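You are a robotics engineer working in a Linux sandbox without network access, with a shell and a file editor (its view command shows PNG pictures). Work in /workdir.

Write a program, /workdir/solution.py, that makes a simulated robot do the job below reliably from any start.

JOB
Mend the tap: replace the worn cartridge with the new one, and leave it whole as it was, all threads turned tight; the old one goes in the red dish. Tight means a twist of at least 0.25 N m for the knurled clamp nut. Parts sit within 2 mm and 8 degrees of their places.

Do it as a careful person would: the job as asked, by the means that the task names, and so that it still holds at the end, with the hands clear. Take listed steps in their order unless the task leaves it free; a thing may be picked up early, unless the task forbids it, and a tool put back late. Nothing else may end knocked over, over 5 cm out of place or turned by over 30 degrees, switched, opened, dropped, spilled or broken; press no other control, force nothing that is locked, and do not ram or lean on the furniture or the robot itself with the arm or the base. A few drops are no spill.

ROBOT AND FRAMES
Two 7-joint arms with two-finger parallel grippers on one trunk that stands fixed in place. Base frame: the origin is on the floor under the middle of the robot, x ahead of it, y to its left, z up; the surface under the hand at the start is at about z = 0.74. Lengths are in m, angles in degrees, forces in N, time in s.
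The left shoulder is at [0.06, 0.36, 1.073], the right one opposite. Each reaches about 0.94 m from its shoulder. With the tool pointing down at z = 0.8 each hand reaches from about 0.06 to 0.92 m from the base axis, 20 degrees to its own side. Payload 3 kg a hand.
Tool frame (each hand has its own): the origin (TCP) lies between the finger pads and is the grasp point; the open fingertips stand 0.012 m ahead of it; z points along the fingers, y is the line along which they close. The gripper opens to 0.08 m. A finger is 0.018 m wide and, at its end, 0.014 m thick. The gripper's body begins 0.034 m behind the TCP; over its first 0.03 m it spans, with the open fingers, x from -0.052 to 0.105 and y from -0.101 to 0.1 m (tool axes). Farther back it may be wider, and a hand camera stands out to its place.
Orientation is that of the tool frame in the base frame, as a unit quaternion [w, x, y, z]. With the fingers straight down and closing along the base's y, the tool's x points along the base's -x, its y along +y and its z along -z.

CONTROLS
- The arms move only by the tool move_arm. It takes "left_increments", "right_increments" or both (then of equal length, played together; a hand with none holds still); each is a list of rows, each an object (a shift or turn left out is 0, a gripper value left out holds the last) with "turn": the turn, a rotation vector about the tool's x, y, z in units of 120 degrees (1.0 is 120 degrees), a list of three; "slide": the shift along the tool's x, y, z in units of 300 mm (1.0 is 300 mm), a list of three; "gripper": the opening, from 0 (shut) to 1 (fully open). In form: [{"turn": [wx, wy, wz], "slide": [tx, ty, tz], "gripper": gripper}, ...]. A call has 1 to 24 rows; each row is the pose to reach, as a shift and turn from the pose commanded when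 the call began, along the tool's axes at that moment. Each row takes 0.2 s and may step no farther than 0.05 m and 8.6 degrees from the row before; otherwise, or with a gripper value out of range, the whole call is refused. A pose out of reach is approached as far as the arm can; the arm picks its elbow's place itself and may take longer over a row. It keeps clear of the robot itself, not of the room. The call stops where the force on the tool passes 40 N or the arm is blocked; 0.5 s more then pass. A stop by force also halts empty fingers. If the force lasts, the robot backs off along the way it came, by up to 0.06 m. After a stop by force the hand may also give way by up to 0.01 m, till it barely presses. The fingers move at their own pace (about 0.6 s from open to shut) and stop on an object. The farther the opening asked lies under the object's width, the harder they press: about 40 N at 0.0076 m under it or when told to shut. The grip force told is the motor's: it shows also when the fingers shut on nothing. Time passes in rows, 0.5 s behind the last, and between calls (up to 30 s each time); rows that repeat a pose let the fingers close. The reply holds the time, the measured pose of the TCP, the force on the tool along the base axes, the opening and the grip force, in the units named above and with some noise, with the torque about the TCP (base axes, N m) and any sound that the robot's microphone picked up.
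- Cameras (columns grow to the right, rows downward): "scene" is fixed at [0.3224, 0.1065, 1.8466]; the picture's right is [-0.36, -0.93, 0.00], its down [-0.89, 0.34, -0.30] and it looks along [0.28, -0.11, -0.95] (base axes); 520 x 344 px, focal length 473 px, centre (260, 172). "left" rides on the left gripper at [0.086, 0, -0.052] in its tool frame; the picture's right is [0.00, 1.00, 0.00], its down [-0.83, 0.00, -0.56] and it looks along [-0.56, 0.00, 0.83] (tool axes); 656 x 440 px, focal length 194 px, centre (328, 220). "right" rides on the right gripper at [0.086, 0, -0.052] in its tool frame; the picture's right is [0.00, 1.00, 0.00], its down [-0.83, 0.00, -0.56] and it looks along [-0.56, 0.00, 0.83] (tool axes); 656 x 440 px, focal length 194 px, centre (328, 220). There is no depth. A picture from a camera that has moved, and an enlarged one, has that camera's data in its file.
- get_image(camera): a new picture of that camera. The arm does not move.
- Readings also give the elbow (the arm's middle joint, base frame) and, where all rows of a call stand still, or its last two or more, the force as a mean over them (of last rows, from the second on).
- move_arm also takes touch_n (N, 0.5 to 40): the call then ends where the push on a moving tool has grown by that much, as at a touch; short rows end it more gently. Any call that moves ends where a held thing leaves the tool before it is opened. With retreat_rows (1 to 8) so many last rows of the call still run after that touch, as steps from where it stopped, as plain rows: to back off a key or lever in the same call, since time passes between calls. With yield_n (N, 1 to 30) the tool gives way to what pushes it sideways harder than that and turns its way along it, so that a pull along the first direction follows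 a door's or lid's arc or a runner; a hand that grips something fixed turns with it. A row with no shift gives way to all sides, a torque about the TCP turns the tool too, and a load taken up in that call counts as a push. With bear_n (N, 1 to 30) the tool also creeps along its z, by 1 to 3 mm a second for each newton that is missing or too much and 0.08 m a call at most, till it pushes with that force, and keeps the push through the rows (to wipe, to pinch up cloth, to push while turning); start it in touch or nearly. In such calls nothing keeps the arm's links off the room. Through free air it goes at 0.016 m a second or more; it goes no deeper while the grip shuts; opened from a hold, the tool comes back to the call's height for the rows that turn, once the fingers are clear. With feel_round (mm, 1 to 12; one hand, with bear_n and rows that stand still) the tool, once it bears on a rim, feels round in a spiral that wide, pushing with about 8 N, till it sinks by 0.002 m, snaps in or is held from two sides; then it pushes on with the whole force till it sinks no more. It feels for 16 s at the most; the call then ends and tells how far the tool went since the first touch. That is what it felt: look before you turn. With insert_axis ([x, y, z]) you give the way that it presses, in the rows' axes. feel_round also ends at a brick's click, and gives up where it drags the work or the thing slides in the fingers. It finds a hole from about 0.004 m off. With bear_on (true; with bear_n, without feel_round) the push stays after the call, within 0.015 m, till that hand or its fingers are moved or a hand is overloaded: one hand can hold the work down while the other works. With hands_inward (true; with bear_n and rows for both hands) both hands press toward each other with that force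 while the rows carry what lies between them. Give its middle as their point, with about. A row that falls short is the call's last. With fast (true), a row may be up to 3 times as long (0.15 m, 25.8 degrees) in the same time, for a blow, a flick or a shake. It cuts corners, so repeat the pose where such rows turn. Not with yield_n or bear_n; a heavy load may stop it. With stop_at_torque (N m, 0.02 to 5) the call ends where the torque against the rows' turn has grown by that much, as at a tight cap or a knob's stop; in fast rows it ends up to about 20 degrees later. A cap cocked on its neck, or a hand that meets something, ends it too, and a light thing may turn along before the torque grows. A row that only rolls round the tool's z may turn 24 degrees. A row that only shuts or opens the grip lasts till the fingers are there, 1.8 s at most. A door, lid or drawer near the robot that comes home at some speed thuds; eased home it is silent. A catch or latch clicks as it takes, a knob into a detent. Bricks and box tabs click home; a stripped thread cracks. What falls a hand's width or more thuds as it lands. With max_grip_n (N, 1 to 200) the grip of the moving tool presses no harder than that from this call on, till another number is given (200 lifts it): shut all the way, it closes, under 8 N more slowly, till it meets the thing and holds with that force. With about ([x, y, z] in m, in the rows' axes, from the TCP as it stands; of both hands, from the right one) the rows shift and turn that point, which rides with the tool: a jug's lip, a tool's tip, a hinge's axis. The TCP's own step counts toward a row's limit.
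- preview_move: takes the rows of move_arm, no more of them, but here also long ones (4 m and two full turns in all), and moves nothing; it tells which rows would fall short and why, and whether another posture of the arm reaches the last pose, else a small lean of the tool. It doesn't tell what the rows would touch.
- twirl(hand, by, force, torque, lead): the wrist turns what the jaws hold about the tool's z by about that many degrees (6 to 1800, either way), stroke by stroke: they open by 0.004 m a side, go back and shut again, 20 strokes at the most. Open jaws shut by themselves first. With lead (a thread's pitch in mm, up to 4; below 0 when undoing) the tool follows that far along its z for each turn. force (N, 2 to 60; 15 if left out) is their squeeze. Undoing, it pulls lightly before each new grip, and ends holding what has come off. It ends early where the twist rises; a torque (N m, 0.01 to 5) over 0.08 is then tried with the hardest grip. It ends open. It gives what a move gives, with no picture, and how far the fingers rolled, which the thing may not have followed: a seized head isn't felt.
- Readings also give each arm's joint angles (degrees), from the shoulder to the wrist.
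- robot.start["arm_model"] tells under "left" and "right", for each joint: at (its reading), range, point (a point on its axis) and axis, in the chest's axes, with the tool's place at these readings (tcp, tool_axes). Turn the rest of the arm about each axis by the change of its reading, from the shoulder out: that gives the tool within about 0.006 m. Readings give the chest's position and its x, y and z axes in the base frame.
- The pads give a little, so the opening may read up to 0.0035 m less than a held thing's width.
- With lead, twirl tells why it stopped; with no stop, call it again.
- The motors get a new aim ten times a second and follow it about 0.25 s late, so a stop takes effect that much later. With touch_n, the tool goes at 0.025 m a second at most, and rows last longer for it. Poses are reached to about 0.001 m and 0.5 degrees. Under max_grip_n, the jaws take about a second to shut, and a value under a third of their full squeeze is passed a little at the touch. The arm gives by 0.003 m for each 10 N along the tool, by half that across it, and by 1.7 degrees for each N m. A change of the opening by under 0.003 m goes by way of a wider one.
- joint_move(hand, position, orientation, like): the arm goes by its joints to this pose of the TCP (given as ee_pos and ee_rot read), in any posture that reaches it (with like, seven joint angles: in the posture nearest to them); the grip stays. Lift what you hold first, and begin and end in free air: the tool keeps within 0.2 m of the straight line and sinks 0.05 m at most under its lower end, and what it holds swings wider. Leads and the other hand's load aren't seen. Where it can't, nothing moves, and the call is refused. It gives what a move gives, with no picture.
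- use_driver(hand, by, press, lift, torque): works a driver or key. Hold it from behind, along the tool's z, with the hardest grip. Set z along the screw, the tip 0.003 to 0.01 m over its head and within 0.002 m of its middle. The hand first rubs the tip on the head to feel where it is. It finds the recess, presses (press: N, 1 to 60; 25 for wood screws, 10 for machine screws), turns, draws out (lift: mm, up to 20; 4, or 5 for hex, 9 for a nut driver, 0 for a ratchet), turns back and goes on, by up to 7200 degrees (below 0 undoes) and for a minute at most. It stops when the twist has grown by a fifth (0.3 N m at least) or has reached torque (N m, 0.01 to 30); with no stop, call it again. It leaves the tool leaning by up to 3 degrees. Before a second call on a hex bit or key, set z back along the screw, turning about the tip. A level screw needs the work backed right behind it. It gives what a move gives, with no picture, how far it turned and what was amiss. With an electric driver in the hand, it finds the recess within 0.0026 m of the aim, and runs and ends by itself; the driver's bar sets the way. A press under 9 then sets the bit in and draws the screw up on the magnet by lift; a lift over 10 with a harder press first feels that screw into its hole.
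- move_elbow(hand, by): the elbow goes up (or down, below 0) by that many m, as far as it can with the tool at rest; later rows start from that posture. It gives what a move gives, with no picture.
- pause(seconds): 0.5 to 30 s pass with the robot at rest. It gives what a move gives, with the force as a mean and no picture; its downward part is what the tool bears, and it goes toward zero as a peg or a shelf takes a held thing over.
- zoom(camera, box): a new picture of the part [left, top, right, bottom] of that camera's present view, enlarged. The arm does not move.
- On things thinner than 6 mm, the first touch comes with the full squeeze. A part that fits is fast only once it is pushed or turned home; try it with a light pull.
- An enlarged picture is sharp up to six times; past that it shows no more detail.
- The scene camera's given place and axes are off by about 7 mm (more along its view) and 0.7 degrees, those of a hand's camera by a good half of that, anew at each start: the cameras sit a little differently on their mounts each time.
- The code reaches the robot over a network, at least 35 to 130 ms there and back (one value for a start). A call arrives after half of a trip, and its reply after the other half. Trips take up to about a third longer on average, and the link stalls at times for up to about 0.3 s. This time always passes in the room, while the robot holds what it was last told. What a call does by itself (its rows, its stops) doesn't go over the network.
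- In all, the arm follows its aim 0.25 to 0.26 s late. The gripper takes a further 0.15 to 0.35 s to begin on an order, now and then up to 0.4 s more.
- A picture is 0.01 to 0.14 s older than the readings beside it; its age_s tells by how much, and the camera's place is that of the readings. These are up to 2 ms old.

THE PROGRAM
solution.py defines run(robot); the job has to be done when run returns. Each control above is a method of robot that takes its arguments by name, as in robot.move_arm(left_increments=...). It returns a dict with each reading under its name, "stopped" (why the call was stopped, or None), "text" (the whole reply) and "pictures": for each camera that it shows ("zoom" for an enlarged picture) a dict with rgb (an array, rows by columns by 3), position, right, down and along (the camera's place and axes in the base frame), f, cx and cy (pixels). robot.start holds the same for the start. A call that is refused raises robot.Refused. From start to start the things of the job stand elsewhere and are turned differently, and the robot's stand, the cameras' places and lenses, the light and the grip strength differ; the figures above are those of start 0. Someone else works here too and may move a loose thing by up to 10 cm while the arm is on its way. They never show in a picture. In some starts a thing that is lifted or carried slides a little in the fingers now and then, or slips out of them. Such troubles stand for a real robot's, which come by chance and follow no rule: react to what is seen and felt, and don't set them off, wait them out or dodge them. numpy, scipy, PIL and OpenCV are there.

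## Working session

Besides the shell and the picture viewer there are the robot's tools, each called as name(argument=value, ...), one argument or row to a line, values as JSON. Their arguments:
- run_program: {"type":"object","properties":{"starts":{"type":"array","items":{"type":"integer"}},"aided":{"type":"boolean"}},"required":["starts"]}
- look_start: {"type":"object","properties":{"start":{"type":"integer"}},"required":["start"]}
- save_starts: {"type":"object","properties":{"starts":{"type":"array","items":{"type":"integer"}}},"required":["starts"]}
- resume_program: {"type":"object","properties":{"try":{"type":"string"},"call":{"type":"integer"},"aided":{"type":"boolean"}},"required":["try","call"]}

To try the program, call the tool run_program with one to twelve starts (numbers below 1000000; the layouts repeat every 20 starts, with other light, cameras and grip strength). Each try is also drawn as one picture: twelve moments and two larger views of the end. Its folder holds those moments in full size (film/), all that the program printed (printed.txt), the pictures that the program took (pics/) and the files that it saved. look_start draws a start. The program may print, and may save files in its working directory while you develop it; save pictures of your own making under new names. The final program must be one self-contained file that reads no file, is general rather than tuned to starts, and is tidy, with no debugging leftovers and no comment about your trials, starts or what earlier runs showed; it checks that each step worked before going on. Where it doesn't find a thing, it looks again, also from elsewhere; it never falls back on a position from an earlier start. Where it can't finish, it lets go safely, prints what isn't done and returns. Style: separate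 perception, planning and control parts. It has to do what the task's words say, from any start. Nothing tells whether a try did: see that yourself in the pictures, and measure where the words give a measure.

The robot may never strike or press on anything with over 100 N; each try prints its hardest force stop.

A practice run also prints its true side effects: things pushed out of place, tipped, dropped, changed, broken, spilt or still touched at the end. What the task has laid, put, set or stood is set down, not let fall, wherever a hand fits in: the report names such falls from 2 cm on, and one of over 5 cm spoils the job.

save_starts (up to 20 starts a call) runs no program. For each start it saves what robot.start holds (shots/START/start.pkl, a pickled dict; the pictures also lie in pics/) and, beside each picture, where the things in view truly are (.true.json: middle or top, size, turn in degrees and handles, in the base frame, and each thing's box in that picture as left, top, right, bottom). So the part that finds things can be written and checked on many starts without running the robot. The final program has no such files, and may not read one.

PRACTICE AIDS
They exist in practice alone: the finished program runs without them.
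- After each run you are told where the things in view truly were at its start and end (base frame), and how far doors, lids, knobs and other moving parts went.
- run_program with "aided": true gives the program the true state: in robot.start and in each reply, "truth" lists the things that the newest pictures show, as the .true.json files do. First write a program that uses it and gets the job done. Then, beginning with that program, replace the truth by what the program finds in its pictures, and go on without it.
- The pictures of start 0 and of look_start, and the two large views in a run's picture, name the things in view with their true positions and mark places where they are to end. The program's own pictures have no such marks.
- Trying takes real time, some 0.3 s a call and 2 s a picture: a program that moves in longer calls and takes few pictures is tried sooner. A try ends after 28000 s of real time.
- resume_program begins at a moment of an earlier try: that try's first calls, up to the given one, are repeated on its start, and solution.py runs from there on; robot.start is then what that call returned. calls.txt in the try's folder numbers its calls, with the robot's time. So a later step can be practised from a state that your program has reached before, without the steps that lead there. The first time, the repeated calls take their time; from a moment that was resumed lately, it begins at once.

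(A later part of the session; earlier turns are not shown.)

```bash
cd /workdir; for s in 4 5 6 7 8; do echo == $s; grep -E "held|MOVED|touch|gap|twirl|feel|FELL|heard|seated" runs/026_start$s/printed.txt | cut -c1-150 | grep -v "held .* over\|^twirl" ; done | head -230
```

```text
== 4
      heard pop call 25 t 36.1
   held lever lifted: off [ 1.6  0.1 16.9] yaw 179.8 tilt 0 w 0.0418
   held lever low: off [ 1.4 -0.5 24.5] yaw -180.0 tilt 4 w 0.0418
   held dome lifted: off [ 0.8 -0.4 13.8] yaw -167.7 tilt 0 w 0.0545
   held dome low: off [ 0.2 -0.3 20.8] yaw -169.0 tilt 0 w 0.0544
      stopped it has come off its thread and is still held call 59
   held nut lifted: off [ 0.7  0.4 17.4] yaw -147.7 tilt 0 w 0.0481
   held nut low: off [ 0.9  0.  17.3] yaw -143.0 tilt 0 w 0.0478
   held old lifted: off [-1.   0.1 51.4] yaw -179.4 tilt 0 w 0.0236
   held old low: off [-1.9 -0.1 52.1] yaw -171.0 tilt 0 w 0.0232
   held new lifted: off [-1.2  0.2 52.2] yaw -179.9 tilt 0 w 0.0239
   held new above: off [-1.4  0.3 52.3] yaw 179.8 tilt 0 w 0.0239
touch new    #106 t=264.6 p=[ 0.5819 -0.1082  0.9079] yaw=-107.8 z=[-0.  -0.2] F=[0.3, 0.4, -0.9] T=[0.0, -0.01, -0.01] w=0.0239 g=32.1 q=[ 47  37  -6
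      gap [-1.  -1.5 35.6]
      stopped stopped in row 3 (left hand): it sank and bears again, or is held from two sides; the commanded pose is now the measured one call 107
  feel new   #107 t=272.4 p=[ 0.582  -0.107   0.8724] yaw=-107.7 z=[ 0.5 -0.6] F=[0.9, -0.7, 0.7] T=[0.01, 0.0, -0.01] w=0.0239 g=32.0 q=[ 46  40  -5 
      gap [-0.9 -0.3  0.1] stopped in row 3 (left hand): it sank and bears again, or is held from two sides; the commanded pose is now the measured on
   seated new (array([ 0.582, -0.108,  0.82 ]), 73.0, 0) (array([ 0.5825, -0.1088,  0.74  ]), -108.0) [ 0.5827 -0.1083  0.74  ]
   held nut lifted: off [-1.5 -0.1 15.7] yaw -142.8 tilt 0 w 0.0477
   held nut above: off [-2.2  0.1 15.9] yaw -142.8 tilt 0 w 0.0477
touch nut    #128 t=303.3 p=[ 0.5814 -0.1102  0.8692] yaw=59.8 z=[-0.1 -0.1] F=[-0.1, 0.2, -0.4] T=[-0.07, -0.01, 0.01] w=0.048 g=31.6 q=[-10  27  36 
      gap [-0.3  0.   5.3]
   seated nut (array([ 0.582, -0.108,  0.848]), -94.0, 0) (array([ 0.5825, -0.1088,  0.74  ]), -108.0) [ 0.5827 -0.1083  0.74  ]
   MOVED at grasp dome [ 0.489 -0.421  0.74 ] [ 0.522 -0.515  0.74 ]
   held dome lifted: off [-1.1  0.3 13.5] yaw -170.8 tilt 0 w 0.0544
   held dome above: off [-0.8  0.2 14.3] yaw -170.1 tilt 0 w 0.0544
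touch dome   #157 t=435.0 p=[ 0.5822 -0.109   0.8738] yaw=60.1 z=[0.2 0.3] F=[-0.5, 0.6, 0.0] T=[-0.02, -0.02, 0.03] w=0.0544 g=31.8 q=[ 30  22  -4 -3
      gap [-0.5 -0.7 12.5]
  feel dome  #158 t=453.0 p=[ 0.5813 -0.1092  0.8606] yaw=60.0 z=[ 0.3 -0.1] F=[4.2, 2.0, 4.6] T=[0.0, 0.15, 0.01] w=0.0544 g=31.8 q=[ 29  23  -4 -36]
      gap [-1.4 -0.9 -0.7] None
   seated dome (array([ 0.582, -0.109,  0.847]), -110.0, 0) (array([ 0.5825, -0.1088,  0.74  ]), -108.0) [ 0.5827 -0.1083  0.74  ]
   held lever lifted: off [ 0.  -0.  16.6] yaw 179.9 tilt 0 w 0.0417
   held lever above: off [-0.3 -0.4 17.1] yaw 179.8 tilt 0 w 0.0417
touch lever  #178 t=478.0 p=[ 0.5823 -0.1088  0.907 ] yaw=72.2 z=[-0.  -0.2] F=[-0.1, -0.8, -0.7] T=[0.02, -0.03, 0.02] w=0.0417 g=32.3 q=[ 28  18  -2
      gap [-0.4 -0.5 15.9]
      heard snap call 179 t 480.5
      stopped stopped in row 3 (right hand): it sank and bears again, or is held from two sides; the commanded pose is now the measured one call 179
  feel lever #179 t=480.5 p=[ 0.5824 -0.1084  0.8904] yaw=72.2 z=[-0.2 -0.1] F=[0.4, 0.3, -0.9] T=[0.0, 0.01, 0.05] w=0.0417 g=31.4 q=[ 28  20  -2 -47
      gap [-0.3 -0.1 -0.7] stopped in row 3 (right hand): it sank and bears again, or is held from two sides; the commanded pose is now the measured o
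   seated lever (array([ 0.5827, -0.1082,  0.874 ]), -108.0, 0) (array([ 0.5825, -0.1088,  0.74  ]), -108.0) [ 0.5827 -0.1083  0.74  ]
== 5
      heard pop call 25 t 33.6
   held lever lifted: off [ 0.6  0.  17.2] yaw 179.9 tilt 0 w 0.0419
   held lever low: off [ 0.9 -0.  17.3] yaw -179.8 tilt 0 w 0.0419
   held dome lifted: off [-0.4  0.4 14.9] yaw -102.2 tilt 0 w 0.0544
   held dome low: off [-0.2  0.3 14.5] yaw -101.9 tilt 0 w 0.0544
      stopped it has come off its thread and is still held call 59
   held nut lifted: off [ 0.4  0.1 14.6] yaw 75.4 tilt 1 w 0.0466
   held nut low: off [-0.2  0.1 13.5] yaw 75.1 tilt 0 w 0.0466
   held old lifted: off [ 0.6 -0.4 54. ] yaw 179.1 tilt 0 w 0.0236
   held old low: off [ 1.4 -0.2 54.3] yaw 179.0 tilt 1 w 0.0236
   held new lifted: off [ 0.1  0.5 52.5] yaw 180.0 tilt 0 w 0.0236
   held new above: off [ 0.3 -0.1 53.1] yaw -179.8 tilt 0 w 0.0236
touch new    #106 t=242.3 p=[ 0.4422 -0.0166  0.9059] yaw=-41.1 z=[ 0.2 -0.3] F=[0.1, -0.1, -1.0] T=[0.02, 0.01, -0.04] w=0.0236 g=36.3 q=[25 13 19  8
      gap [-1.1  0.6 32.8]
      stopped stopped in row 3 (left hand): it sank and bears again, or is held from two sides; the commanded pose is now the measured one call 107
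  feel new   #107 t=253.3 p=[ 0.4424 -0.0173  0.8732] yaw=-39.9 z=[0.4 0.2] F=[0.6, -0.2, 0.3] T=[-0.05, 0.01, -0.01] w=0.0236 g=36.1 q=[27 17 18 12]
      gap [-0.9 -0.1  0.1] stopped in row 3 (left hand): it sank and bears again, or is held from two sides; the commanded pose is now the measured on
   seated new (array([ 0.443, -0.017,  0.82 ]), 140.0, 0) (array([ 0.4432, -0.017 ,  0.74  ]), -41.0) [ 0.4433 -0.0172  0.74  ]
   held nut lifted: off [ 0.8 -0.6 13.5] yaw 75.3 tilt 0 w 0.0471
   held nut above: off [ 0.8 -0.2 13.8] yaw 74.9 tilt 0 w 0.0471
touch nut    #128 t=283.9 p=[ 0.4435 -0.0165  0.8673] yaw=60.1 z=[0.3 0. ] F=[-2.6, 3.2, 2.2] T=[-0.22, -0.17, -0.02] w=0.0471 g=36.1 q=[-63 -52 104 -
      gap [0.2 0.7 5.5]
   seated nut (array([ 0.443, -0.017,  0.848]), 121.0, 0) (array([ 0.4436, -0.0176,  0.74  ]), -42.0) [ 0.4433 -0.0172  0.74  ]
   held dome lifted: off [ 1.1  0.  15.5] yaw -102.1 tilt 0 w 0.0544
   held dome above: off [ 1.6  0.  16.1] yaw -102.0 tilt 0 w 0.0544
touch dome   #150 t=404.3 p=[ 0.4442 -0.016   0.8753] yaw=60.0 z=[0. 0.] F=[-0.2, -0.2, -0.9] T=[0.0, 0.03, 0.01] w=0.0544 g=35.9 q=[-67 -39 110 -54]
      gap [ 0.1 -0.1 12.2]
      stopped stopped in row 3 (right hand): it sank and bears again, or is held from two sides; the commanded pose is now the measured one call 151
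  feel dome  #151 t=415.5 p=[ 0.4436 -0.017   0.8623] yaw=58.6 z=[-0.1  0.1] F=[0.8, 1.8, 0.5] T=[-0.01, 0.0, 0.04] w=0.0544 g=35.7 q=[-69 -40 112 -53
      gap [-0.5 -1.1 -0.8] stopped in row 3 (right hand): it sank and bears again, or is held from two sides; the commanded pose is now the measured o
   seated dome (array([ 0.443, -0.018,  0.847]), -43.0, 0) (array([ 0.4436, -0.0176,  0.74  ]), -42.0) [ 0.4433 -0.0172  0.74  ]
   held lever lifted: off [ 0.1  0.1 17.6] yaw 179.9 tilt 0 w 0.0417
   held lever above: off [ 0.5 -0.3 17.8] yaw -179.9 tilt 0 w 0.0417
touch lever  #171 t=439.9 p=[ 0.4442 -0.0165  0.9092] yaw=137.9 z=[0.  0.1] F=[-0.2, 0.0, 0.4] T=[-0.02, 0.05, 0.01] w=0.0417 g=36.1 q=[ -72  -22  115
      gap [ 0.9  0.7 17.4]
      heard snap call 172 t 443.4
      stopped stopped in row 3 (right hand): it sank and bears again, or is held from two sides; the commanded pose is now the measured one call 172
  feel lever #172 t=443.4 p=[ 0.4424 -0.017   0.8919] yaw=137.9 z=[ 0.1 -0.1] F=[1.5, 1.1, -1.4] T=[-0.03, -0.04, 0.05] w=0.0417 g=35.6 q=[ -75  -24  
      gap [-0.9  0.2  0.1] stopped in row 3 (right hand): it sank and bears again, or is held from two sides; the commanded pose is now the measured o
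   seated lever (array([ 0.4424, -0.0169,  0.874 ]), -42.0, 0) (array([ 0.4426, -0.0176,  0.74  ]), -42.0) [ 0.4433 -0.0172  0.74  ]
== 6
      heard pop call 25 t 35.6
   held lever lifted: off [ 0.4  0.4 16.5] yaw 179.8 tilt 0 w 0.0419
   held lever low: off [ 0.3  0.5 17.3] yaw 179.8 tilt 0 w 0.0419
   held dome lifted: off [ 0.1 -0.3 14.5] yaw -148.9 tilt 0 w 0.0548
   held dome low: off [-0.4  0.3 18.3] yaw -146.7 tilt 0 w 0.0544
      stopped it has come off its thread and is still held call 59
   held nut lifted: off [-0.4 -0.2 15.8] yaw 29.6 tilt 0 w 0.0481
   held nut low: off [-0.3  0.6 15. ] yaw 29.8 tilt 0 w 0.0481
   held old lifted: off [-0.  -0.2 51.4] yaw -179.7 tilt 0 w 0.0239
   held old low: off [ 0.4  0.3 52.1] yaw -175.2 tilt 0 w 0.0237
   held new lifted: off [ 1.1 -0.6 52.8] yaw 179.9 tilt 0 w 0.0238
   held new above: off [ 1.3  0.4 52.8] yaw -179.8 tilt 0 w 0.0238
touch new    #106 t=244.7 p=[ 0.6059 -0.113   0.8725] yaw=-90.0 z=[0.  0.2] F=[0.5, 0.2, 0.3] T=[-0.05, 0.01, 0.03] w=0.0238 g=35.9 q=[ 33  44  10 -44
      gap [ 0.3  0.4 -0.3]
   seated new (array([ 0.606, -0.112,  0.82 ]), 90.0, 0) (array([ 0.606 , -0.1125,  0.74  ]), -90.0) [ 0.606 -0.112  0.74 ]
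   held nut lifted: off [ 0.4  0.1 14.8] yaw 30.0 tilt 0 w 0.0485
   held nut above: off [ 0.6  0.  15.4] yaw 30.0 tilt 0 w 0.0485
touch nut    #127 t=276.8 p=[ 0.6062 -0.1119  0.8689] yaw=60.0 z=[ 0.1 -0.1] F=[0.5, -0.3, 0.0] T=[0.04, 0.05, 0.0] w=0.0485 g=35.8 q=[ -1  28  26 -23
      gap [0.2 0.1 5.5]
   seated nut (array([ 0.606, -0.112,  0.848]), 78.0, 0) (array([ 0.606 , -0.1125,  0.74  ]), -90.0) [ 0.606 -0.112  0.74 ]
   held dome lifted: off [-0.5 -0.2 14.2] yaw -146.9 tilt 0 w 0.0547
   held dome above: off [ 0.2 -0.5 14.8] yaw -146.9 tilt 1 w 0.0547
touch dome   #149 t=398.7 p=[ 0.6066 -0.1122  0.8614] yaw=59.9 z=[0.1 0.1] F=[0.2, -0.5, -0.3] T=[0.02, 0.02, 0.03] w=0.0547 g=35.8 q=[ 27  26  -2 -37
      gap [ 0.6 -0.2 -0.4]
   seated dome (array([ 0.607, -0.112,  0.847]), -87.0, 0) (array([ 0.606 , -0.1125,  0.74  ]), -90.0) [ 0.606 -0.112  0.74 ]
   held lever lifted: off [-0.1  0.1 17.5] yaw -180.0 tilt 0 w 0.0418
   held lever above: off [-0.1 -0.  17.5] yaw -180.0 tilt 0 w 0.0418
      heard snap call 169 t 424.4
touch lever  #169 t=424.4 p=[ 0.6062 -0.1115  0.891 ] yaw=90.0 z=[-0.1 -0.2] F=[-0.2, 0.8, -1.3] T=[-0.04, 0.17, -0.02] w=0.0418 g=36.3 q=[ 27  23  -3
      gap [ 0.2  0.5 -0.5]
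   seated lever (array([ 0.606 , -0.1115,  0.874 ]), -90.0, 0) (array([ 0.606 , -0.1125,  0.74  ]), -90.0) [ 0.606 -0.112  0.74 ]
== 7
      heard pop call 25 t 34.3
   held lever lifted: off [ 0.1  0.4 16.4] yaw -180.0 tilt 0 w 0.0419
   held lever low: off [-0.4 -0.3 16.9] yaw -179.9 tilt 0 w 0.0419
   held dome lifted: off [ 0.1  0.1 13.8] yaw -122.3 tilt 0 w 0.0546
   held dome low: off [-0.   0.3 14.7] yaw -123.0 tilt 0 w 0.0546
      stopped it has come off its thread and is still held call 59
   held nut lifted: off [ 1.   0.2 15.4] yaw 57.3 tilt 1 w 0.0482
   held nut low: off [ 1.2  0.1 15.9] yaw 56.8 tilt 1 w 0.0482
   held old lifted: off [-0.5  0.2 52.3] yaw -179.9 tilt 1 w 0.0243
   held old low: off [-0.  -0.1 51.7] yaw 179.7 tilt 1 w 0.0243
   held new lifted: off [-0.2 -0.8 51.6] yaw -0.1 tilt 1 w 0.0242
   held new above: off [-0.2 -0.3 52. ] yaw 0.3 tilt 1 w 0.0242
touch new    #106 t=241.6 p=[0.5617 0.0118 0.8717] yaw=-62.3 z=[0.  0.3] F=[0.7, -0.3, 0.0] T=[0.03, -0.06, -0.01] w=0.0242 g=31.2 q=[ 44  26  -9 -31]
      gap [-0.3  0.2 -0.3]
   seated new (array([0.562, 0.011, 0.82 ]), -62.0, 0) (array([0.5621, 0.0113, 0.74  ]), -62.0) [0.562  0.0116 0.74  ]
   held nut lifted: off [-0.3 -0.1 13.3] yaw 58.0 tilt 0 w 0.048
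   held nut above: off [ 0.6 -0.2 13.6] yaw 57.7 tilt 0 w 0.048
touch nut    #127 t=272.4 p=[0.5621 0.0121 0.8682] yaw=59.7 z=[ 0.1 -0.1] F=[0.0, -0.8, 0.1] T=[0.03, -0.01, -0.01] w=0.048 g=31.0 q=[ 10  32  28 -10]
      gap [0.1 0.5 6.6]
   seated nut (array([0.561, 0.012, 0.848]), 104.0, 0) (array([0.5619, 0.0117, 0.74  ]), -64.0) [0.562  0.0116 0.74  ]
   held dome lifted: off [-0.9  0.2 14.1] yaw -123.3 tilt 0 w 0.0547
   held dome above: off [-0.4 -0.3 13.9] yaw -123.3 tilt 0 w 0.0547
touch dome   #149 t=422.3 p=[0.5615 0.0108 0.8608] yaw=60.3 z=[-0.1  0.1] F=[-1.1, -1.1, 0.5] T=[0.02, 0.03, -0.02] w=0.0547 g=30.9 q=[ 32  29   5 -21
      gap [-0.5 -0.8 -0.1]
   seated dome (array([0.562, 0.011, 0.847]), -63.0, 0) (array([0.5619, 0.0117, 0.74  ]), -64.0) [0.562  0.0116 0.74  ]
   held lever lifted: off [ 1.5  0.5 17.1] yaw 179.5 tilt 0 w 0.0418
   held lever above: off [ 1.5 -0.2 17.5] yaw 179.6 tilt 0 w 0.0418
touch lever  #169 t=445.8 p=[0.5608 0.0126 0.9069] yaw=116.2 z=[-0.1 -0.2] F=[0.8, -0.6, -1.1] T=[-0.02, 0.0, -0.02] w=0.0418 g=31.4 q=[ 29  25   8 -7
      gap [-0.4 -0.3 15.4]
      heard snap call 170 t 448.3
      stopped stopped in row 3 (right hand): it sank and bears again, or is held from two sides; the commanded pose is now the measured one call 170
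  feel lever #170 t=448.3 p=[0.5607 0.0128 0.8911] yaw=116.4 z=[ 0.  -0.2] F=[0.7, -0.4, 0.6] T=[-0.01, -0.1, -0.04] w=0.0418 g=31.1 q=[ 29  26   8 -7
      gap [-0.5 -0.1 -0.4] stopped in row 3 (right hand): it sank and bears again, or is held from two sides; the commanded pose is now the measured o
   seated lever (array([0.5609, 0.012 , 0.874 ]), -64.0, 0) (array([0.5619, 0.0117, 0.74  ]), -64.0) [0.562  0.0116 0.74  ]
== 8
      heard pop call 24 t 32.9
   held lever lifted: off [-0.5  0.1 16.8] yaw -179.9 tilt 0 w 0.0418
   held lever low: off [-0.8  0.4 17. ] yaw 179.9 tilt 0 w 0.0418
   held dome lifted: off [-0.1 -0.2 14.1] yaw 168.2 tilt 0 w 0.0548
   held dome low: off [ 0.4  0.2 14.1] yaw 168.0 tilt 0 w 0.0548
      stopped it has come off its thread and is still held call 59
   held nut lifted: off [ 0.2 -0.2 18. ] yaw -14.8 tilt 0 w 0.0469
   held nut low: off [ 0.  -0.2 17.4] yaw -14.9 tilt 0 w 0.0469
   held old lifted: off [ 0.6 -0.1 52.9] yaw 173.9 tilt 0 w 0.0237
   held old low: off [ 0.2  0.6 53.3] yaw 168.3 tilt 1 w 0.0235
      heard thud call 98 t 226.8
      stopped stopped in row 7 (right hand): the held thing left the tool; the commanded pose is now the measured one call 98
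   held new lifted: off [ 87.3 -27.  230.6] yaw 162.6 tilt 90 w 0.0003
```

```bash
cd /workdir; ls; ls dev runs; cat dev/ctl.py
```

```text
dev
pics
runs
shots
solution.py
start0
dev:
aided.py
ctl.py
mk.sh
mont.py
xlib.py

runs:
002_start0
003_start0
004_start0
005_start0
006_start0
007_start0
008_start0
009_start0
010_start0
011_start0
012_start0
013_start0
014_start0
015_start0
016_start0
017_start0
018_start0
019_start0
020_start0
021_start0
022_start0
023_start0
024_start1
024_start2
025_start2
026_start3
026_start4
026_start5
026_start6
026_start7
026_start8
import numpy as np, time, pickle, re
from scipy.spatial.transform import Rotation as Rot
np.set_printoptions(precision=4,suppress=True,linewidth=160)
UP=np.array([0,0,1.])
def attitude(yaw,lean=0.):
    return Rot.from_euler('ZY',[yaw,-lean],degrees=True).as_matrix()@np.diag([-1.,1,-1])
def unit(yaw): return np.array([np.cos(np.radians(yaw)),np.sin(np.radians(yaw)),0])
def wrap(a,period=360): return (a+period/2)%period-period/2
ERR=[]
class Link:
    def __init__(s,robot):
        s.robot=robot; s.state=dict(robot.start); s.truth={}; s.n=0; s.heard=''; s.note(robot.start)
    def note(s,r):
        s.state.update(r); s.heard=r.get('heard') or ''
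        for t in r.get('truth',[]) or []: s.truth[t['name']]=t
        if s.heard: print('      heard',s.heard,'call',s.n,'t',r['t'])
        if r.get('stopped') and 'as much as was asked' not in r['stopped']: print('      stopped',r['stopped'][:150],'call',s.n)
        return r
    def call(s,name,**k):
        s.n+=1
        return s.note(getattr(s.robot,name)(**k))
class Arm:
    def __init__(s,link,side):
        s.link,s.side=link,side; s.sign=1 if side=='left' else -1
        s.shoulder=np.array([0.06,0.36*s.sign,1.073]); s.resync()
    def read(s,k): return s.link.state[s.side+'_'+k]
    @property
    def pos(s): return np.array(s.read('ee_pos'))
    @property
    def rot(s):
        w,x,y,z=s.read('ee_rot'); return Rot.from_quat([x,y,z,w]).as_matrix()
    @property
    def width(s): return s.read('gripper_width')
    def azimuth(s,p): return np.degrees(np.arctan2(p[1]-s.shoulder[1],p[0]-s.shoulder[0]))
    def angles(s,R):
        yaw=np.degrees(np.arctan2(-R[0,1],R[1,1])); lean=np.degrees(np.arctan2(R[:,2]@unit(yaw),-R[2,2]))
        est=s.azimuth(s.pos)+s.sign*s.read('joint angles')[6]
        return est+wrap(yaw-est),lean
    @property
    def yaw(s): return s.angles(s.rot)[0]
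    def resync(s): s.aim,s.aim_rot,s.doubt=s.pos,s.rot,1.0
    def show(s,tag=''):
        print(f"{tag:12s} #{s.link.n} t={s.link.state['t']:.1f} p={s.pos} yaw={s.yaw:.1f} z={np.degrees(s.rot[:2,2]).round(1)} F={s.read('wrist_force')} T={s.read('ft_torque')} w={s.width} g={s.read('grasp_force')} q={np.round(s.read('joint angles')).astype(int)[[0,1,2,6]]}")
    def play(s,poses,grip=None,gentle=False,**opt):
        rows=[]
        for p,R in poses:
            row=dict(slide=list(s.aim_rot.T@(p-s.aim)/0.3),turn=list(Rot.from_matrix(s.aim_rot.T@R).as_rotvec(degrees=True)/120))
            if grip is not None: row['gripper']=grip/0.08
            rows.append(row)
        r=s.link.call('move_arm',**{s.side+'_increments':rows},**opt)
        start=s.aim; s.aim,s.aim_rot=poses[-1]
        if r['stopped'] or 'bear_n' in opt: s.resync()
        elif np.linalg.norm(s.read('wrist_force'))<2.5:
            way=np.linalg.norm(s.aim-start); s.doubt+=(4*way)**2
            e=s.pos-s.aim; ERR.append((way,s.doubt,gentle,*e,*Rot.from_matrix(s.rot@s.aim_rot.T).as_rotvec(degrees=True)))
            if np.linalg.norm(e)>0.008: print('   FELL SHORT',s.pos,s.aim); s.resync()
            elif way>0.0015 and gentle:
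                s.doubt+=0.01; k=s.doubt/(s.doubt+1); s.doubt*=1-k
                s.aim=s.aim+k*e
                s.aim_rot=Rot.from_rotvec(k*Rot.from_matrix(s.rot@s.aim_rot.T).as_rotvec()).as_matrix()@s.aim_rot
        return r
    def move(s,pos=None,yaw=None,lean=0.,step=0.045,hold=0,**opt):
        pos=s.aim if pos is None else np.array(pos,float)
        while True:
            y0,l0=s.angles(s.aim_rot); y1=y0 if yaw is None else yaw
            d=max(np.linalg.norm(pos-s.aim),np.hypot(y1-y0,lean-l0)*step/8,1e-6)
            n=int(np.ceil(d/step)); m=min(n,20); f=[i/n for i in range(1,m+1)]
            if m==n: f=f[:-1]+[1-r/d for r in (0.02,0.008,0.002) if r<0.7*d/n]+[1]*(1+hold)
            poses=[(s.aim+(pos-s.aim)*t,attitude(y0+(y1-y0)*t,l0+(lean-l0)*t)) for t in f]
            r=s.play(poses,gentle=m==n,**opt)
            if m==n or r['stopped'] or np.linalg.norm(s.pos-poses[-1][0])>0.008: return r
    def grip(s,w,**opt): return s.link.call('move_arm',**{s.side+'_increments':[dict(gripper=w/0.08)]},**opt)
    def yaw_for(s,pos,yaw,period=360,near=None):
        mid=s.azimuth(pos)-45*s.sign
        near=mid if near is None else near
        return near+wrap(yaw-near,period)
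    def look(s,P,size):
        R=s.rot; c=s.pos+R@np.array([0.086,0,-0.052]); v=R.T@(np.array(P)-c)
        z=v@np.array([-.5622,0,.827]); u=328+193.5*v[1]/z; w=220+193.5*(v@np.array([-.827,0,-.5622]))/z
        hh=min(220,max(440/12,193.5*size/z/2)); hw=hh*656/440
        u=np.clip(u,hw,656-hw); w=np.clip(w,hh,440-hh)
        return s.link.call('zoom',camera=s.side,box=[u-hw,w-hh,u+hw,w+hh])['pictures']['zoom']
```

```bash
cd /workdir; cat dev/aided.py; cat dev/mont.py; cat shots/0/pics/000_scene.true.json
```

```text
LOG=[]
NAMES=dict(lever='tap lever',dome='chrome dome cover',nut='knurled clamp nut',old='worn cartridge',new='new cartridge')
GRIP=dict(lever=0.017,dome=0.0145,nut=0.0145,old=0.052,new=0.052)
SEAT=dict(lever=0.134,dome=0.107,nut=0.108,old=0.080,new=0.080)
OPEN=dict(lever=0.07,dome=0.08,nut=0.075,old=0.06,new=0.06)
ZT=0.74
def run(robot):
    L=Link(robot); A=dict(left=Arm(L,'left'),right=Arm(L,'right')); R=A['right']; T=L.truth
    def snap(a,tag,P=None,size=None):
        pic=a.look(P,size) if P is not None else L.call('get_image',camera=a.side)['pictures'][a.side]
        LOG.append(dict(tag=tag,call=L.n,side=a.side,pos=a.pos,rot=a.rot,width=a.width,pic=pic,truth={k:dict(v) for k,v in T.items()}))
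    def where(n):
        t=T[NAMES[n]]; p=np.array(t['centre']); p[2]=t['foot_top_z'][0]
        if n=='lever': p-=0.0345*unit(t['yaw'])
        return p,t['yaw'],t['tilt']
    def inhand(a,n,tag):
        snap(a,f'held {n} {tag}',a.pos+a.rot@[0,0,0.01 if n in('old','new') else 0],0.09)
        p,y,tilt=where(n); o=a.rot.T@(p-a.pos)
        print(f'   held {n} {tag}: off {(o*1000).round(1)} yaw {wrap(y-a.yaw):.1f} tilt {tilt} w {a.width}')
        if a.width<0.01: raise RuntimeError('lost')
        return p-a.pos
    def travel(a,p,yaw,z=0.965):
        if a.pos[2]<z-0.005: a.move([*a.aim[:2],z])
        a.move([p[0],p[1],max(z,p[2])],yaw)
    def fetch(a,n,yaw_of):
        for k in range(3):
            p,y,tilt=where(n); yaw=yaw_of(p,y)
            travel(a,p,yaw); a.move(p+UP*(GRIP[n]+0.10),grip=OPEN[n],hold=1)
            snap(a,'hover '+n,p+UP*0.02,0.11)
            q=where(n)[0]
            if np.linalg.norm(q-p)>0.003: print('   MOVED at hover',n,p,q); continue
            a.move(p+UP*(GRIP[n]+0.04)); a.move(p+UP*GRIP[n],step=0.005,touch_n=5)
            snap(a,'at '+n,p+UP*GRIP[n],0.10)
            q=where(n)[0]
            if np.linalg.norm(q-p)>0.003: print('   MOVED at grasp',n,p,q); continue
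            a.grip(0,max_grip_n=200); a.show('shut '+n)
            a.move(a.aim+UP*0.02,step=0.005); a.move([*a.aim[:2],0.965])
            return inhand(a,n,'lifted')
    def put(a,n,p,yaw):
        travel(a,p,yaw); a.move(p+UP*(GRIP[n]+0.012)); inhand(a,n,'low')
        a.move(p+UP*(GRIP[n]-0.008),step=0.002,touch_n=3); a.show('down '+n)
        a.grip(OPEN[n]); a.move(a.aim+UP*0.10); snap(a,'put '+n,p+UP*0.02,0.11); print('   put',n,where(n))
    def spot(taken):
        obst=[(np.array(T[k]['centre'][:2]),r) for k,r in [('mixer tap',0.11),('red dish',0.075),('grey parts tray',0.13),('new cartridge',0.04)] if k in T]+[(t[:2],0.05) for t in taken]
        best=None
        for x in np.arange(0.49,0.78,0.01):
            for y in np.arange(-0.56,0.1,0.01):
                c=min(np.hypot(x-o[0],y-o[1])-r for o,r in obst); d=np.hypot(x-.06,y+.36)
                if 'tap leaflet' in T:
                    t=T['tap leaflet']; v=np.array([x,y,0])-t['centre']; c=min(c,np.hypot(max(0,abs(v@unit(t['yaw']))-0.21),max(0,abs(v@unit(t['yaw']+90))-0.097))-0.09)
                c=min(c,np.hypot(x-axis[0]-0.07*unit(ty)[0],y-axis[1]-0.07*unit(ty)[1])-0.10)
                sc=min(c,0.08)-0.03*np.hypot(x-axis[0],y-axis[1])
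                if d<0.72 and (best is None or sc>best[0]): best=(sc,x,y)
        return np.array([best[1],best[2],ZT])
    def tap():
        t=T['mixer tap']; return np.array([*(np.array(t['centre'])-0.0275*unit(t['yaw']))[:2],ZT]),t['yaw']
    try:
        for a,y in ((A['left'],0.28),(R,-0.25)):
            a.move([*a.aim[:2],max(1.15,a.aim[2])]); a.move([0.49,y,1.15],0); snap(a,'overview')
        A['left'].move([0.42,0.45,1.15])
        axis,ty=tap(); axis[:2]=(axis[:2]+where('dome')[0][:2]+where('lever')[0][:2])/3; off=axis-tap()[0]
        for yaw,lean,h,back in [(-50,0,0.27,0),(20,-18,0.25,0.03),(90,15,0.25,0.05),(160,0,0.27,0),(ty+180,0,0.21,0)]:
            R.move(axis+UP*h-back*unit(yaw)*np.sign(lean),yaw,lean,hold=1); snap(R,'calib',axis+UP*0.08+0.01*unit(ty),0.16)
        taken=[]
        def at_tap(a,n,yaw):
            nonlocal axis,ty
            travel(a,axis,yaw); snap(a,'tap '+n,axis+UP*0.07,0.15); p,ty=tap()
            if np.linalg.norm(p+off-axis)>0.0012: print('   TAP MOVED',p+off-axis); axis=p+off
        for n in ('lever','dome','nut','old'):
            yaw=R.yaw_for(axis,ty+180) if n in('lever','old') else 60
            at_tap(R,n,yaw); g=axis+UP*(SEAT[n]+GRIP[n])
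            R.move(g+UP*0.04,grip=OPEN[n]); R.move(g,step=0.005,touch_n=5); snap(R,'attap '+n,g,0.10); R.show('at '+n)
            if n=='nut':
                for k in range(4):
                    r=L.call('twirl',hand='right',by=-1500,force=20,lead=-2); R.resync(); R.show('twirl'); print('    ',r.get('fingers rolled'),r.get('strokes'),r['text'][:200].split('\n')[0])
                    if 'come off' in r['text']: break
            R.grip(0,max_grip_n=200); R.show('shut '+n)
            R.move(R.aim+UP*(0.045 if n=='old' else 0.035),step=0.004); R.move([*R.aim[:2],0.965]); inhand(R,n,'lifted')
            if n=='old': p=np.array(T['mixer scrap']['top']); put(R,n,p,R.yaw_for(p,60))
            else:
                p=spot(taken); print('spot',p); taken+=[p]+([p+0.05*unit(-90)] if n=='lever' else []); put(R,n,p,90 if n=='lever' else 60)
        c=where('new')[0]
        a=R if np.linalg.norm(c[:2]-R.shoulder[:2])<0.775 else A['left']
        if a is not R: R.move([*R.aim[:2],1.0]); R.move([0.42,-0.45,1.1],30)
        for n in ('new','nut','dome','lever'):
            if n=='new': o=fetch(a,n,lambda p,y:a.yaw_for(p,y,180))
            elif n=='lever': o=fetch(a,n,lambda p,y:a.yaw_for(p,y+180))
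            else: o=fetch(a,n,lambda p,y:60)
            rel=wrap(where(n)[1]-a.yaw)
            yaw=a.yaw_for(axis,ty-rel,180) if n=='new' else a.yaw_for(axis,ty-rel) if n=='lever' else 60
            at_tap(a,n,yaw); o=inhand(a,n,'above'); o[:2]*=np.linalg.norm(o[:2])>0.0013
            g=axis+UP*SEAT[n]-o
            a.move(g+UP*dict(new=0.043,nut=0.05,dome=0.05,lever=0.025)[n],hold=1); a.show('over '+n); inhand(a,n,'over')
            a.move(g-UP*0.006,step=0.003,touch_n=4); a.show('touch '+n); print('      gap',((a.pos-g)*1000).round(1))
            if a.pos[2]>g[2]+(0.0085 if n=='nut' else 0.002) or (n=='lever' and 'snap' not in L.heard):
                r=a.play([(a.aim,a.aim_rot)]*3,bear_n=8,feel_round=3); a.show('  feel '+n); print('      gap',((a.pos-g)*1000).round(1),r['stopped'])
            if n=='nut':
                for k in range(4):
                    r=L.call('twirl',hand='right',by=1500,force=20,lead=2,torque=0.4); R.resync(); R.show('twirl'); print('    ',r.get('fingers rolled'),r.get('strokes'),r['text'][:200].split('\n')[0])
                    if 'rose' in r['text']: break
            a.grip(OPEN[n]); snap(a,'seated '+n,g,0.10); print('   seated',n,where(n),tap(),axis)
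            a.move([*a.aim[:2],0.965]); snap(a,'after '+n,axis+UP*0.07,0.15)
            if a is not R: a.move([0.42,0.45,1.15],0); a=R
        R.move([0.45,-0.3,1.1],30)
    except RuntimeError as e:
        print('ERR',e); snap(R,'lost')
    finally:
        pickle.dump(LOG,open('log.pkl','wb')); np.save('err.npy',np.array(ERR))
import sys,glob,numpy as np
from PIL import Image,ImageDraw
def mont(files,out,cols=3,scale=1.0):
    ims=[Image.open(f).convert('RGB') for f in files]
    W=int(max(i.width for i in ims)*scale);H=int(max(i.height for i in ims)*scale)
    M=Image.new('RGB',(W*min(cols,len(ims)),H*((len(ims)+cols-1)//cols)))
    for k,(i,f) in enumerate(zip(ims,files)):
        i=i.resize((int(i.width*scale),int(i.height*scale)),Image.LANCZOS); ImageDraw.Draw(i).text((4,4),f.split('/')[-1],fill=(255,255,0))
        M.paste(i,(W*(k%cols),H*(k//cols)))
    M.save(out)
if __name__=='__main__':
    run=sorted(glob.glob('/workdir/runs/*'))[-1] if sys.argv[1]=='last' else glob.glob('/workdir/runs/'+sys.argv[1]+'*')[0]
    pat=sys.argv[2] if len(sys.argv)>2 else 'zoom'
    f=sorted(glob.glob(run+'/pics/*'+pat+'*.png'))
    if len(sys.argv)>5: f=eval('f['+sys.argv[5]+']')
    print(run,len(f))
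    mont(f,'/workdir/pics/m.png',int(sys.argv[3]) if len(sys.argv)>3 else 3,float(sys.argv[4]) if len(sys.argv)>4 else 1)
{"time_s": 0.0, "things": [{"name": "mixer tap", "centre": [0.615, -0.073, 0.798], "size": [0.185, 0.11, 0.117], "yaw": -109.0, "tilt": 0, "foot_top_z": [0.74, 0.857], "box": [242, 154, 322, 199]}, {"name": "new cartridge", "centre": [0.51, 0.344, 0.777], "size": [0.035, 0.035, 0.073], "yaw": -99.0, "tilt": 0, "foot_top_z": [0.74, 0.813], "box": [117, 271, 134, 288]}, {"name": "chrome dome cover", "centre": [0.624, -0.047, 0.859], "size": [0.056, 0.056, 0.025], "yaw": -109.0, "tilt": 0, "foot_top_z": [0.847, 0.872], "box": [258, 153, 284, 175]}, {"name": "tap lever", "centre": [0.613, -0.08, 0.892], "size": [0.111, 0.042, 0.036], "yaw": -109.0, "tilt": 0, "foot_top_z": [0.874, 0.91], "box": [262, 146, 314, 168]}, {"name": "mixer scrap", "top": [0.663, -0.288, 0.744], "size": [0.112, 0.112], "yaw": -88.0}, {"name": "red dish", "centre": [0.663, -0.288, 0.751], "size": [0.12, 0.12, 0.022], "yaw": -88.0, "tilt": 0, "foot_top_z": [0.74, 0.762], "box": [323, 99, 385, 157]}, {"name": "grey parts tray", "centre": [0.655, 0.255, 0.746], "size": [0.24, 0.17, 0.013], "yaw": -90.0, "tilt": 0, "foot_top_z": [0.74, 0.753], "box": [97, 202, 205, 259]}]}
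```

```bash
cd /workdir; cat > dev/logs.py <<'E'
import pickle,glob,numpy as np,cv2
from PIL import Image,ImageDraw
def load(name): return pickle.load(open(glob.glob('/workdir/runs/'+name+'*')[0]+'/log.pkl','rb'))
def sheet(ims,labels=None,out='/workdir/pics/m.png',cols=3,scale=1.0):
    ims=[Image.fromarray(np.clip(i,0,255).astype(np.uint8)).convert('RGB') for i in ims]
    W=int(max(i.width for i in ims)*scale);H=int(max(i.height for i in ims)*scale)
    M=Image.new('RGB',(W*min(cols,len(ims)),H*((len(ims)+cols-1)//cols)))
    for k,i in enumerate(ims):
        if scale!=1: i=i.resize((int(i.width*scale),int(i.height*scale)),Image.LANCZOS)
        if labels: ImageDraw.Draw(i).text((4,4),str(labels[k]),fill=(255,255,0))
        M.paste(i,(W*(k%cols),H*(k//cols)))
    M.save(out)
E
python -c "
import sys; sys.path.insert(0,'dev')
from logs import *
L=load('026_start5')
for i,e in enumerate(L): print(i,e['tag'],e['call'],e['side'],e['pos'],round(e['pic']['f']))
print(L[0]['pic'].keys())
sheet([e['pic']['rgb'] for e in L[:12]],[e['tag'] for e in L[:12]],cols=3,scale=0.9)
"; cat runs/026_start3/printed.txt | head -40
```

```text
0 overview 3 left [0.4889 0.2798 1.1506] 194
1 overview 6 right [ 0.4893 -0.2499  1.1509] 194
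2 calib 9 right [ 0.443  -0.0165  1.0086] 696
3 calib 11 right [ 0.4718 -0.0078  0.9902] 680
4 calib 13 right [ 0.4445 -0.0681  0.99  ] 648
5 calib 15 right [ 0.4432 -0.0169  1.0094] 667
6 calib 17 right [ 0.443  -0.0166  0.9495] 529
7 tap lever 20 right [ 0.4428 -0.0177  0.9648] 643
8 attap lever 23 right [ 0.4434 -0.0161  0.8912] 401
9 held lever lifted 27 right [ 0.443  -0.0165  0.9662] 447
10 held lever low 30 right [ 0.581  -0.3396  0.7683] 447
11 put lever 34 right [ 0.5786 -0.3394  0.856 ] 682
12 tap dome 37 right [ 0.4437 -0.0173  0.9648] 643
13 attap dome 40 right [ 0.4426 -0.0174  0.8619] 405
14 held dome lifted 44 right [ 0.4442 -0.0166  0.9649] 447
15 held dome low 47 right [ 0.7102 -0.3993  0.7675] 447
16 put dome 51 right [ 0.7098 -0.3998  0.8552] 680
17 tap nut 54 right [ 0.444  -0.0184  0.9647] 644
18 attap nut 57 right [ 0.4437 -0.0174  0.8615] 398
19 held nut lifted 63 right [ 0.4429 -0.0184  0.9656] 447
20 held nut low 67 right [ 0.49   -0.4893  0.7675] 447
21 put nut 71 right [ 0.4907 -0.4889  0.8529] 670
22 tap old 74 right [ 0.4439 -0.0162  0.964 ] 643
23 attap old 77 right [ 0.4412 -0.0181  0.8741] 407
24 held old lifted 81 right [ 0.4413 -0.0178  0.966 ] 487
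25 held old low 84 right [ 0.4852 -0.2186  0.8093] 487
26 put old 88 right [ 0.4852 -0.2182  0.897 ] 804
27 hover new 93 left [0.4686 0.4272 0.8913] 802
28 at new 96 left [0.4704 0.4263 0.7929] 406
29 held new lifted 100 left [0.4702 0.4268 0.9655] 487
30 tap new 102 left [ 0.4443 -0.017   0.9641] 641
31 held new above 103 left [ 0.4443 -0.017   0.9641] 487
32 held new over 105 left [ 0.4419 -0.0176  0.9166] 487
33 seated new 109 left [ 0.4424 -0.0173  0.8731] 404
34 after new 111 left [ 0.4419 -0.0169  0.9653] 646
35 hover nut 115 right [ 0.4898 -0.4885  0.8566] 684
36 at nut 118 right [ 0.4906 -0.4882  0.7537] 397
37 held nut lifted 122 right [ 0.4899 -0.488   0.9645] 447
38 tap nut 124 right [ 0.4402 -0.0172  0.9658] 648
39 held nut above 125 right [ 0.4402 -0.0172  0.9658] 447
40 held nut over 127 right [ 0.443  -0.0179  0.9108] 447
41 seated nut 132 right [ 0.4429 -0.0171  0.861 ] 399
42 after nut 134 right [ 0.4428 -0.0161  0.9649] 642
43 hover dome 137 right [ 0.7101 -0.3999  0.8538] 678
44 at dome 140 right [ 0.712  -0.3979  0.7556] 402
45 held dome lifted 144 right [ 0.7115 -0.3981  0.9655] 447
46 tap dome 146 right [ 0.4438 -0.0167  0.9651] 642
47 held dome above 147 right [ 0.4438 -0.0167  0.9651] 447
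48 held dome over 149 right [ 0.4429 -0.0167  0.914 ] 447
49 seated dome 153 right [ 0.4436 -0.017   0.8623] 402
50 after dome 155 right [ 0.4436 -0.0175  0.9648] 643
51 hover lever 158 right [ 0.58   -0.3419  0.8563] 688
52 at lever 161 right [ 0.5804 -0.3403  0.7578] 404
53 held lever lifted 165 right [ 0.5801 -0.3394  0.9646] 447
54 tap lever 167 right [ 0.4418 -0.0177  0.9658] 645
55 held lever above 168 right [ 0.4418 -0.0177  0.9658] 447
56 held lever over 170 right [ 0.4437 -0.0174  0.9159] 447
57 seated lever 174 right [ 0.4424 -0.017   0.8919] 400
58 after lever 176 right [ 0.4424 -0.0163  0.9641] 640
dict_keys(['position', 'right', 'down', 'along', 'f', 'cx', 'cy', 'age_s', 'rgb'])
at lever     #23 t=30.3 p=[ 0.6219 -0.014   0.8905] yaw=49.9 z=[ 0.  -0.1] F=[-0.9, -0.4, 0.0] T=[-0.02, 0.0, 0.02] w=0.07 g=0.0 q=[ 5 36 30 -4]
shut lever   #24 t=32.0 p=[ 0.622  -0.0142  0.8906] yaw=49.9 z=[ 0.  -0.1] F=[-0.1, 1.0, 0.6] T=[-0.04, 0.0, -0.01] w=0.0417 g=29.6 q=[ 5 36 30 -4]
      heard pop call 25 t 34.5
   held lever lifted: off [ 0.6  0.2 16.6] yaw -179.9 tilt 0 w 0.0417
spot [ 0.65 -0.4   0.74]
   held lever low: off [ 0.4 -0.  16.8] yaw -179.7 tilt 0 w 0.0417
down lever   #31 t=43.5 p=[ 0.65   -0.4002  0.7566] yaw=90.2 z=[-0.2 -0. ] F=[-0.4, 1.0, -0.1] T=[0.03, 0.01, -0.01] w=0.0417 g=30.2 q=[-26  41  20 -76]
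   put lever (array([ 0.65  , -0.4005,  0.74  ]), -90.0, 0)
at dome      #40 t=55.0 p=[ 0.6222 -0.0142  0.8604] yaw=59.9 z=[-0.2 -0.1] F=[0.7, 0.8, 0.5] T=[-0.01, 0.02, 0.03] w=0.08 g=0.0 q=[  6  39  29 -14]
shut dome    #41 t=56.7 p=[ 0.6223 -0.0142  0.8604] yaw=59.9 z=[-0.2 -0.1] F=[0.5, -0.5, 0.1] T=[-0.02, 0.01, 0.02] w=0.0545 g=30.2 q=[  6  39  29 -14]
   held dome lifted: off [-3.5  0.7 53.8] yaw 178.0 tilt 9 w 0.0091
ERR lost
```

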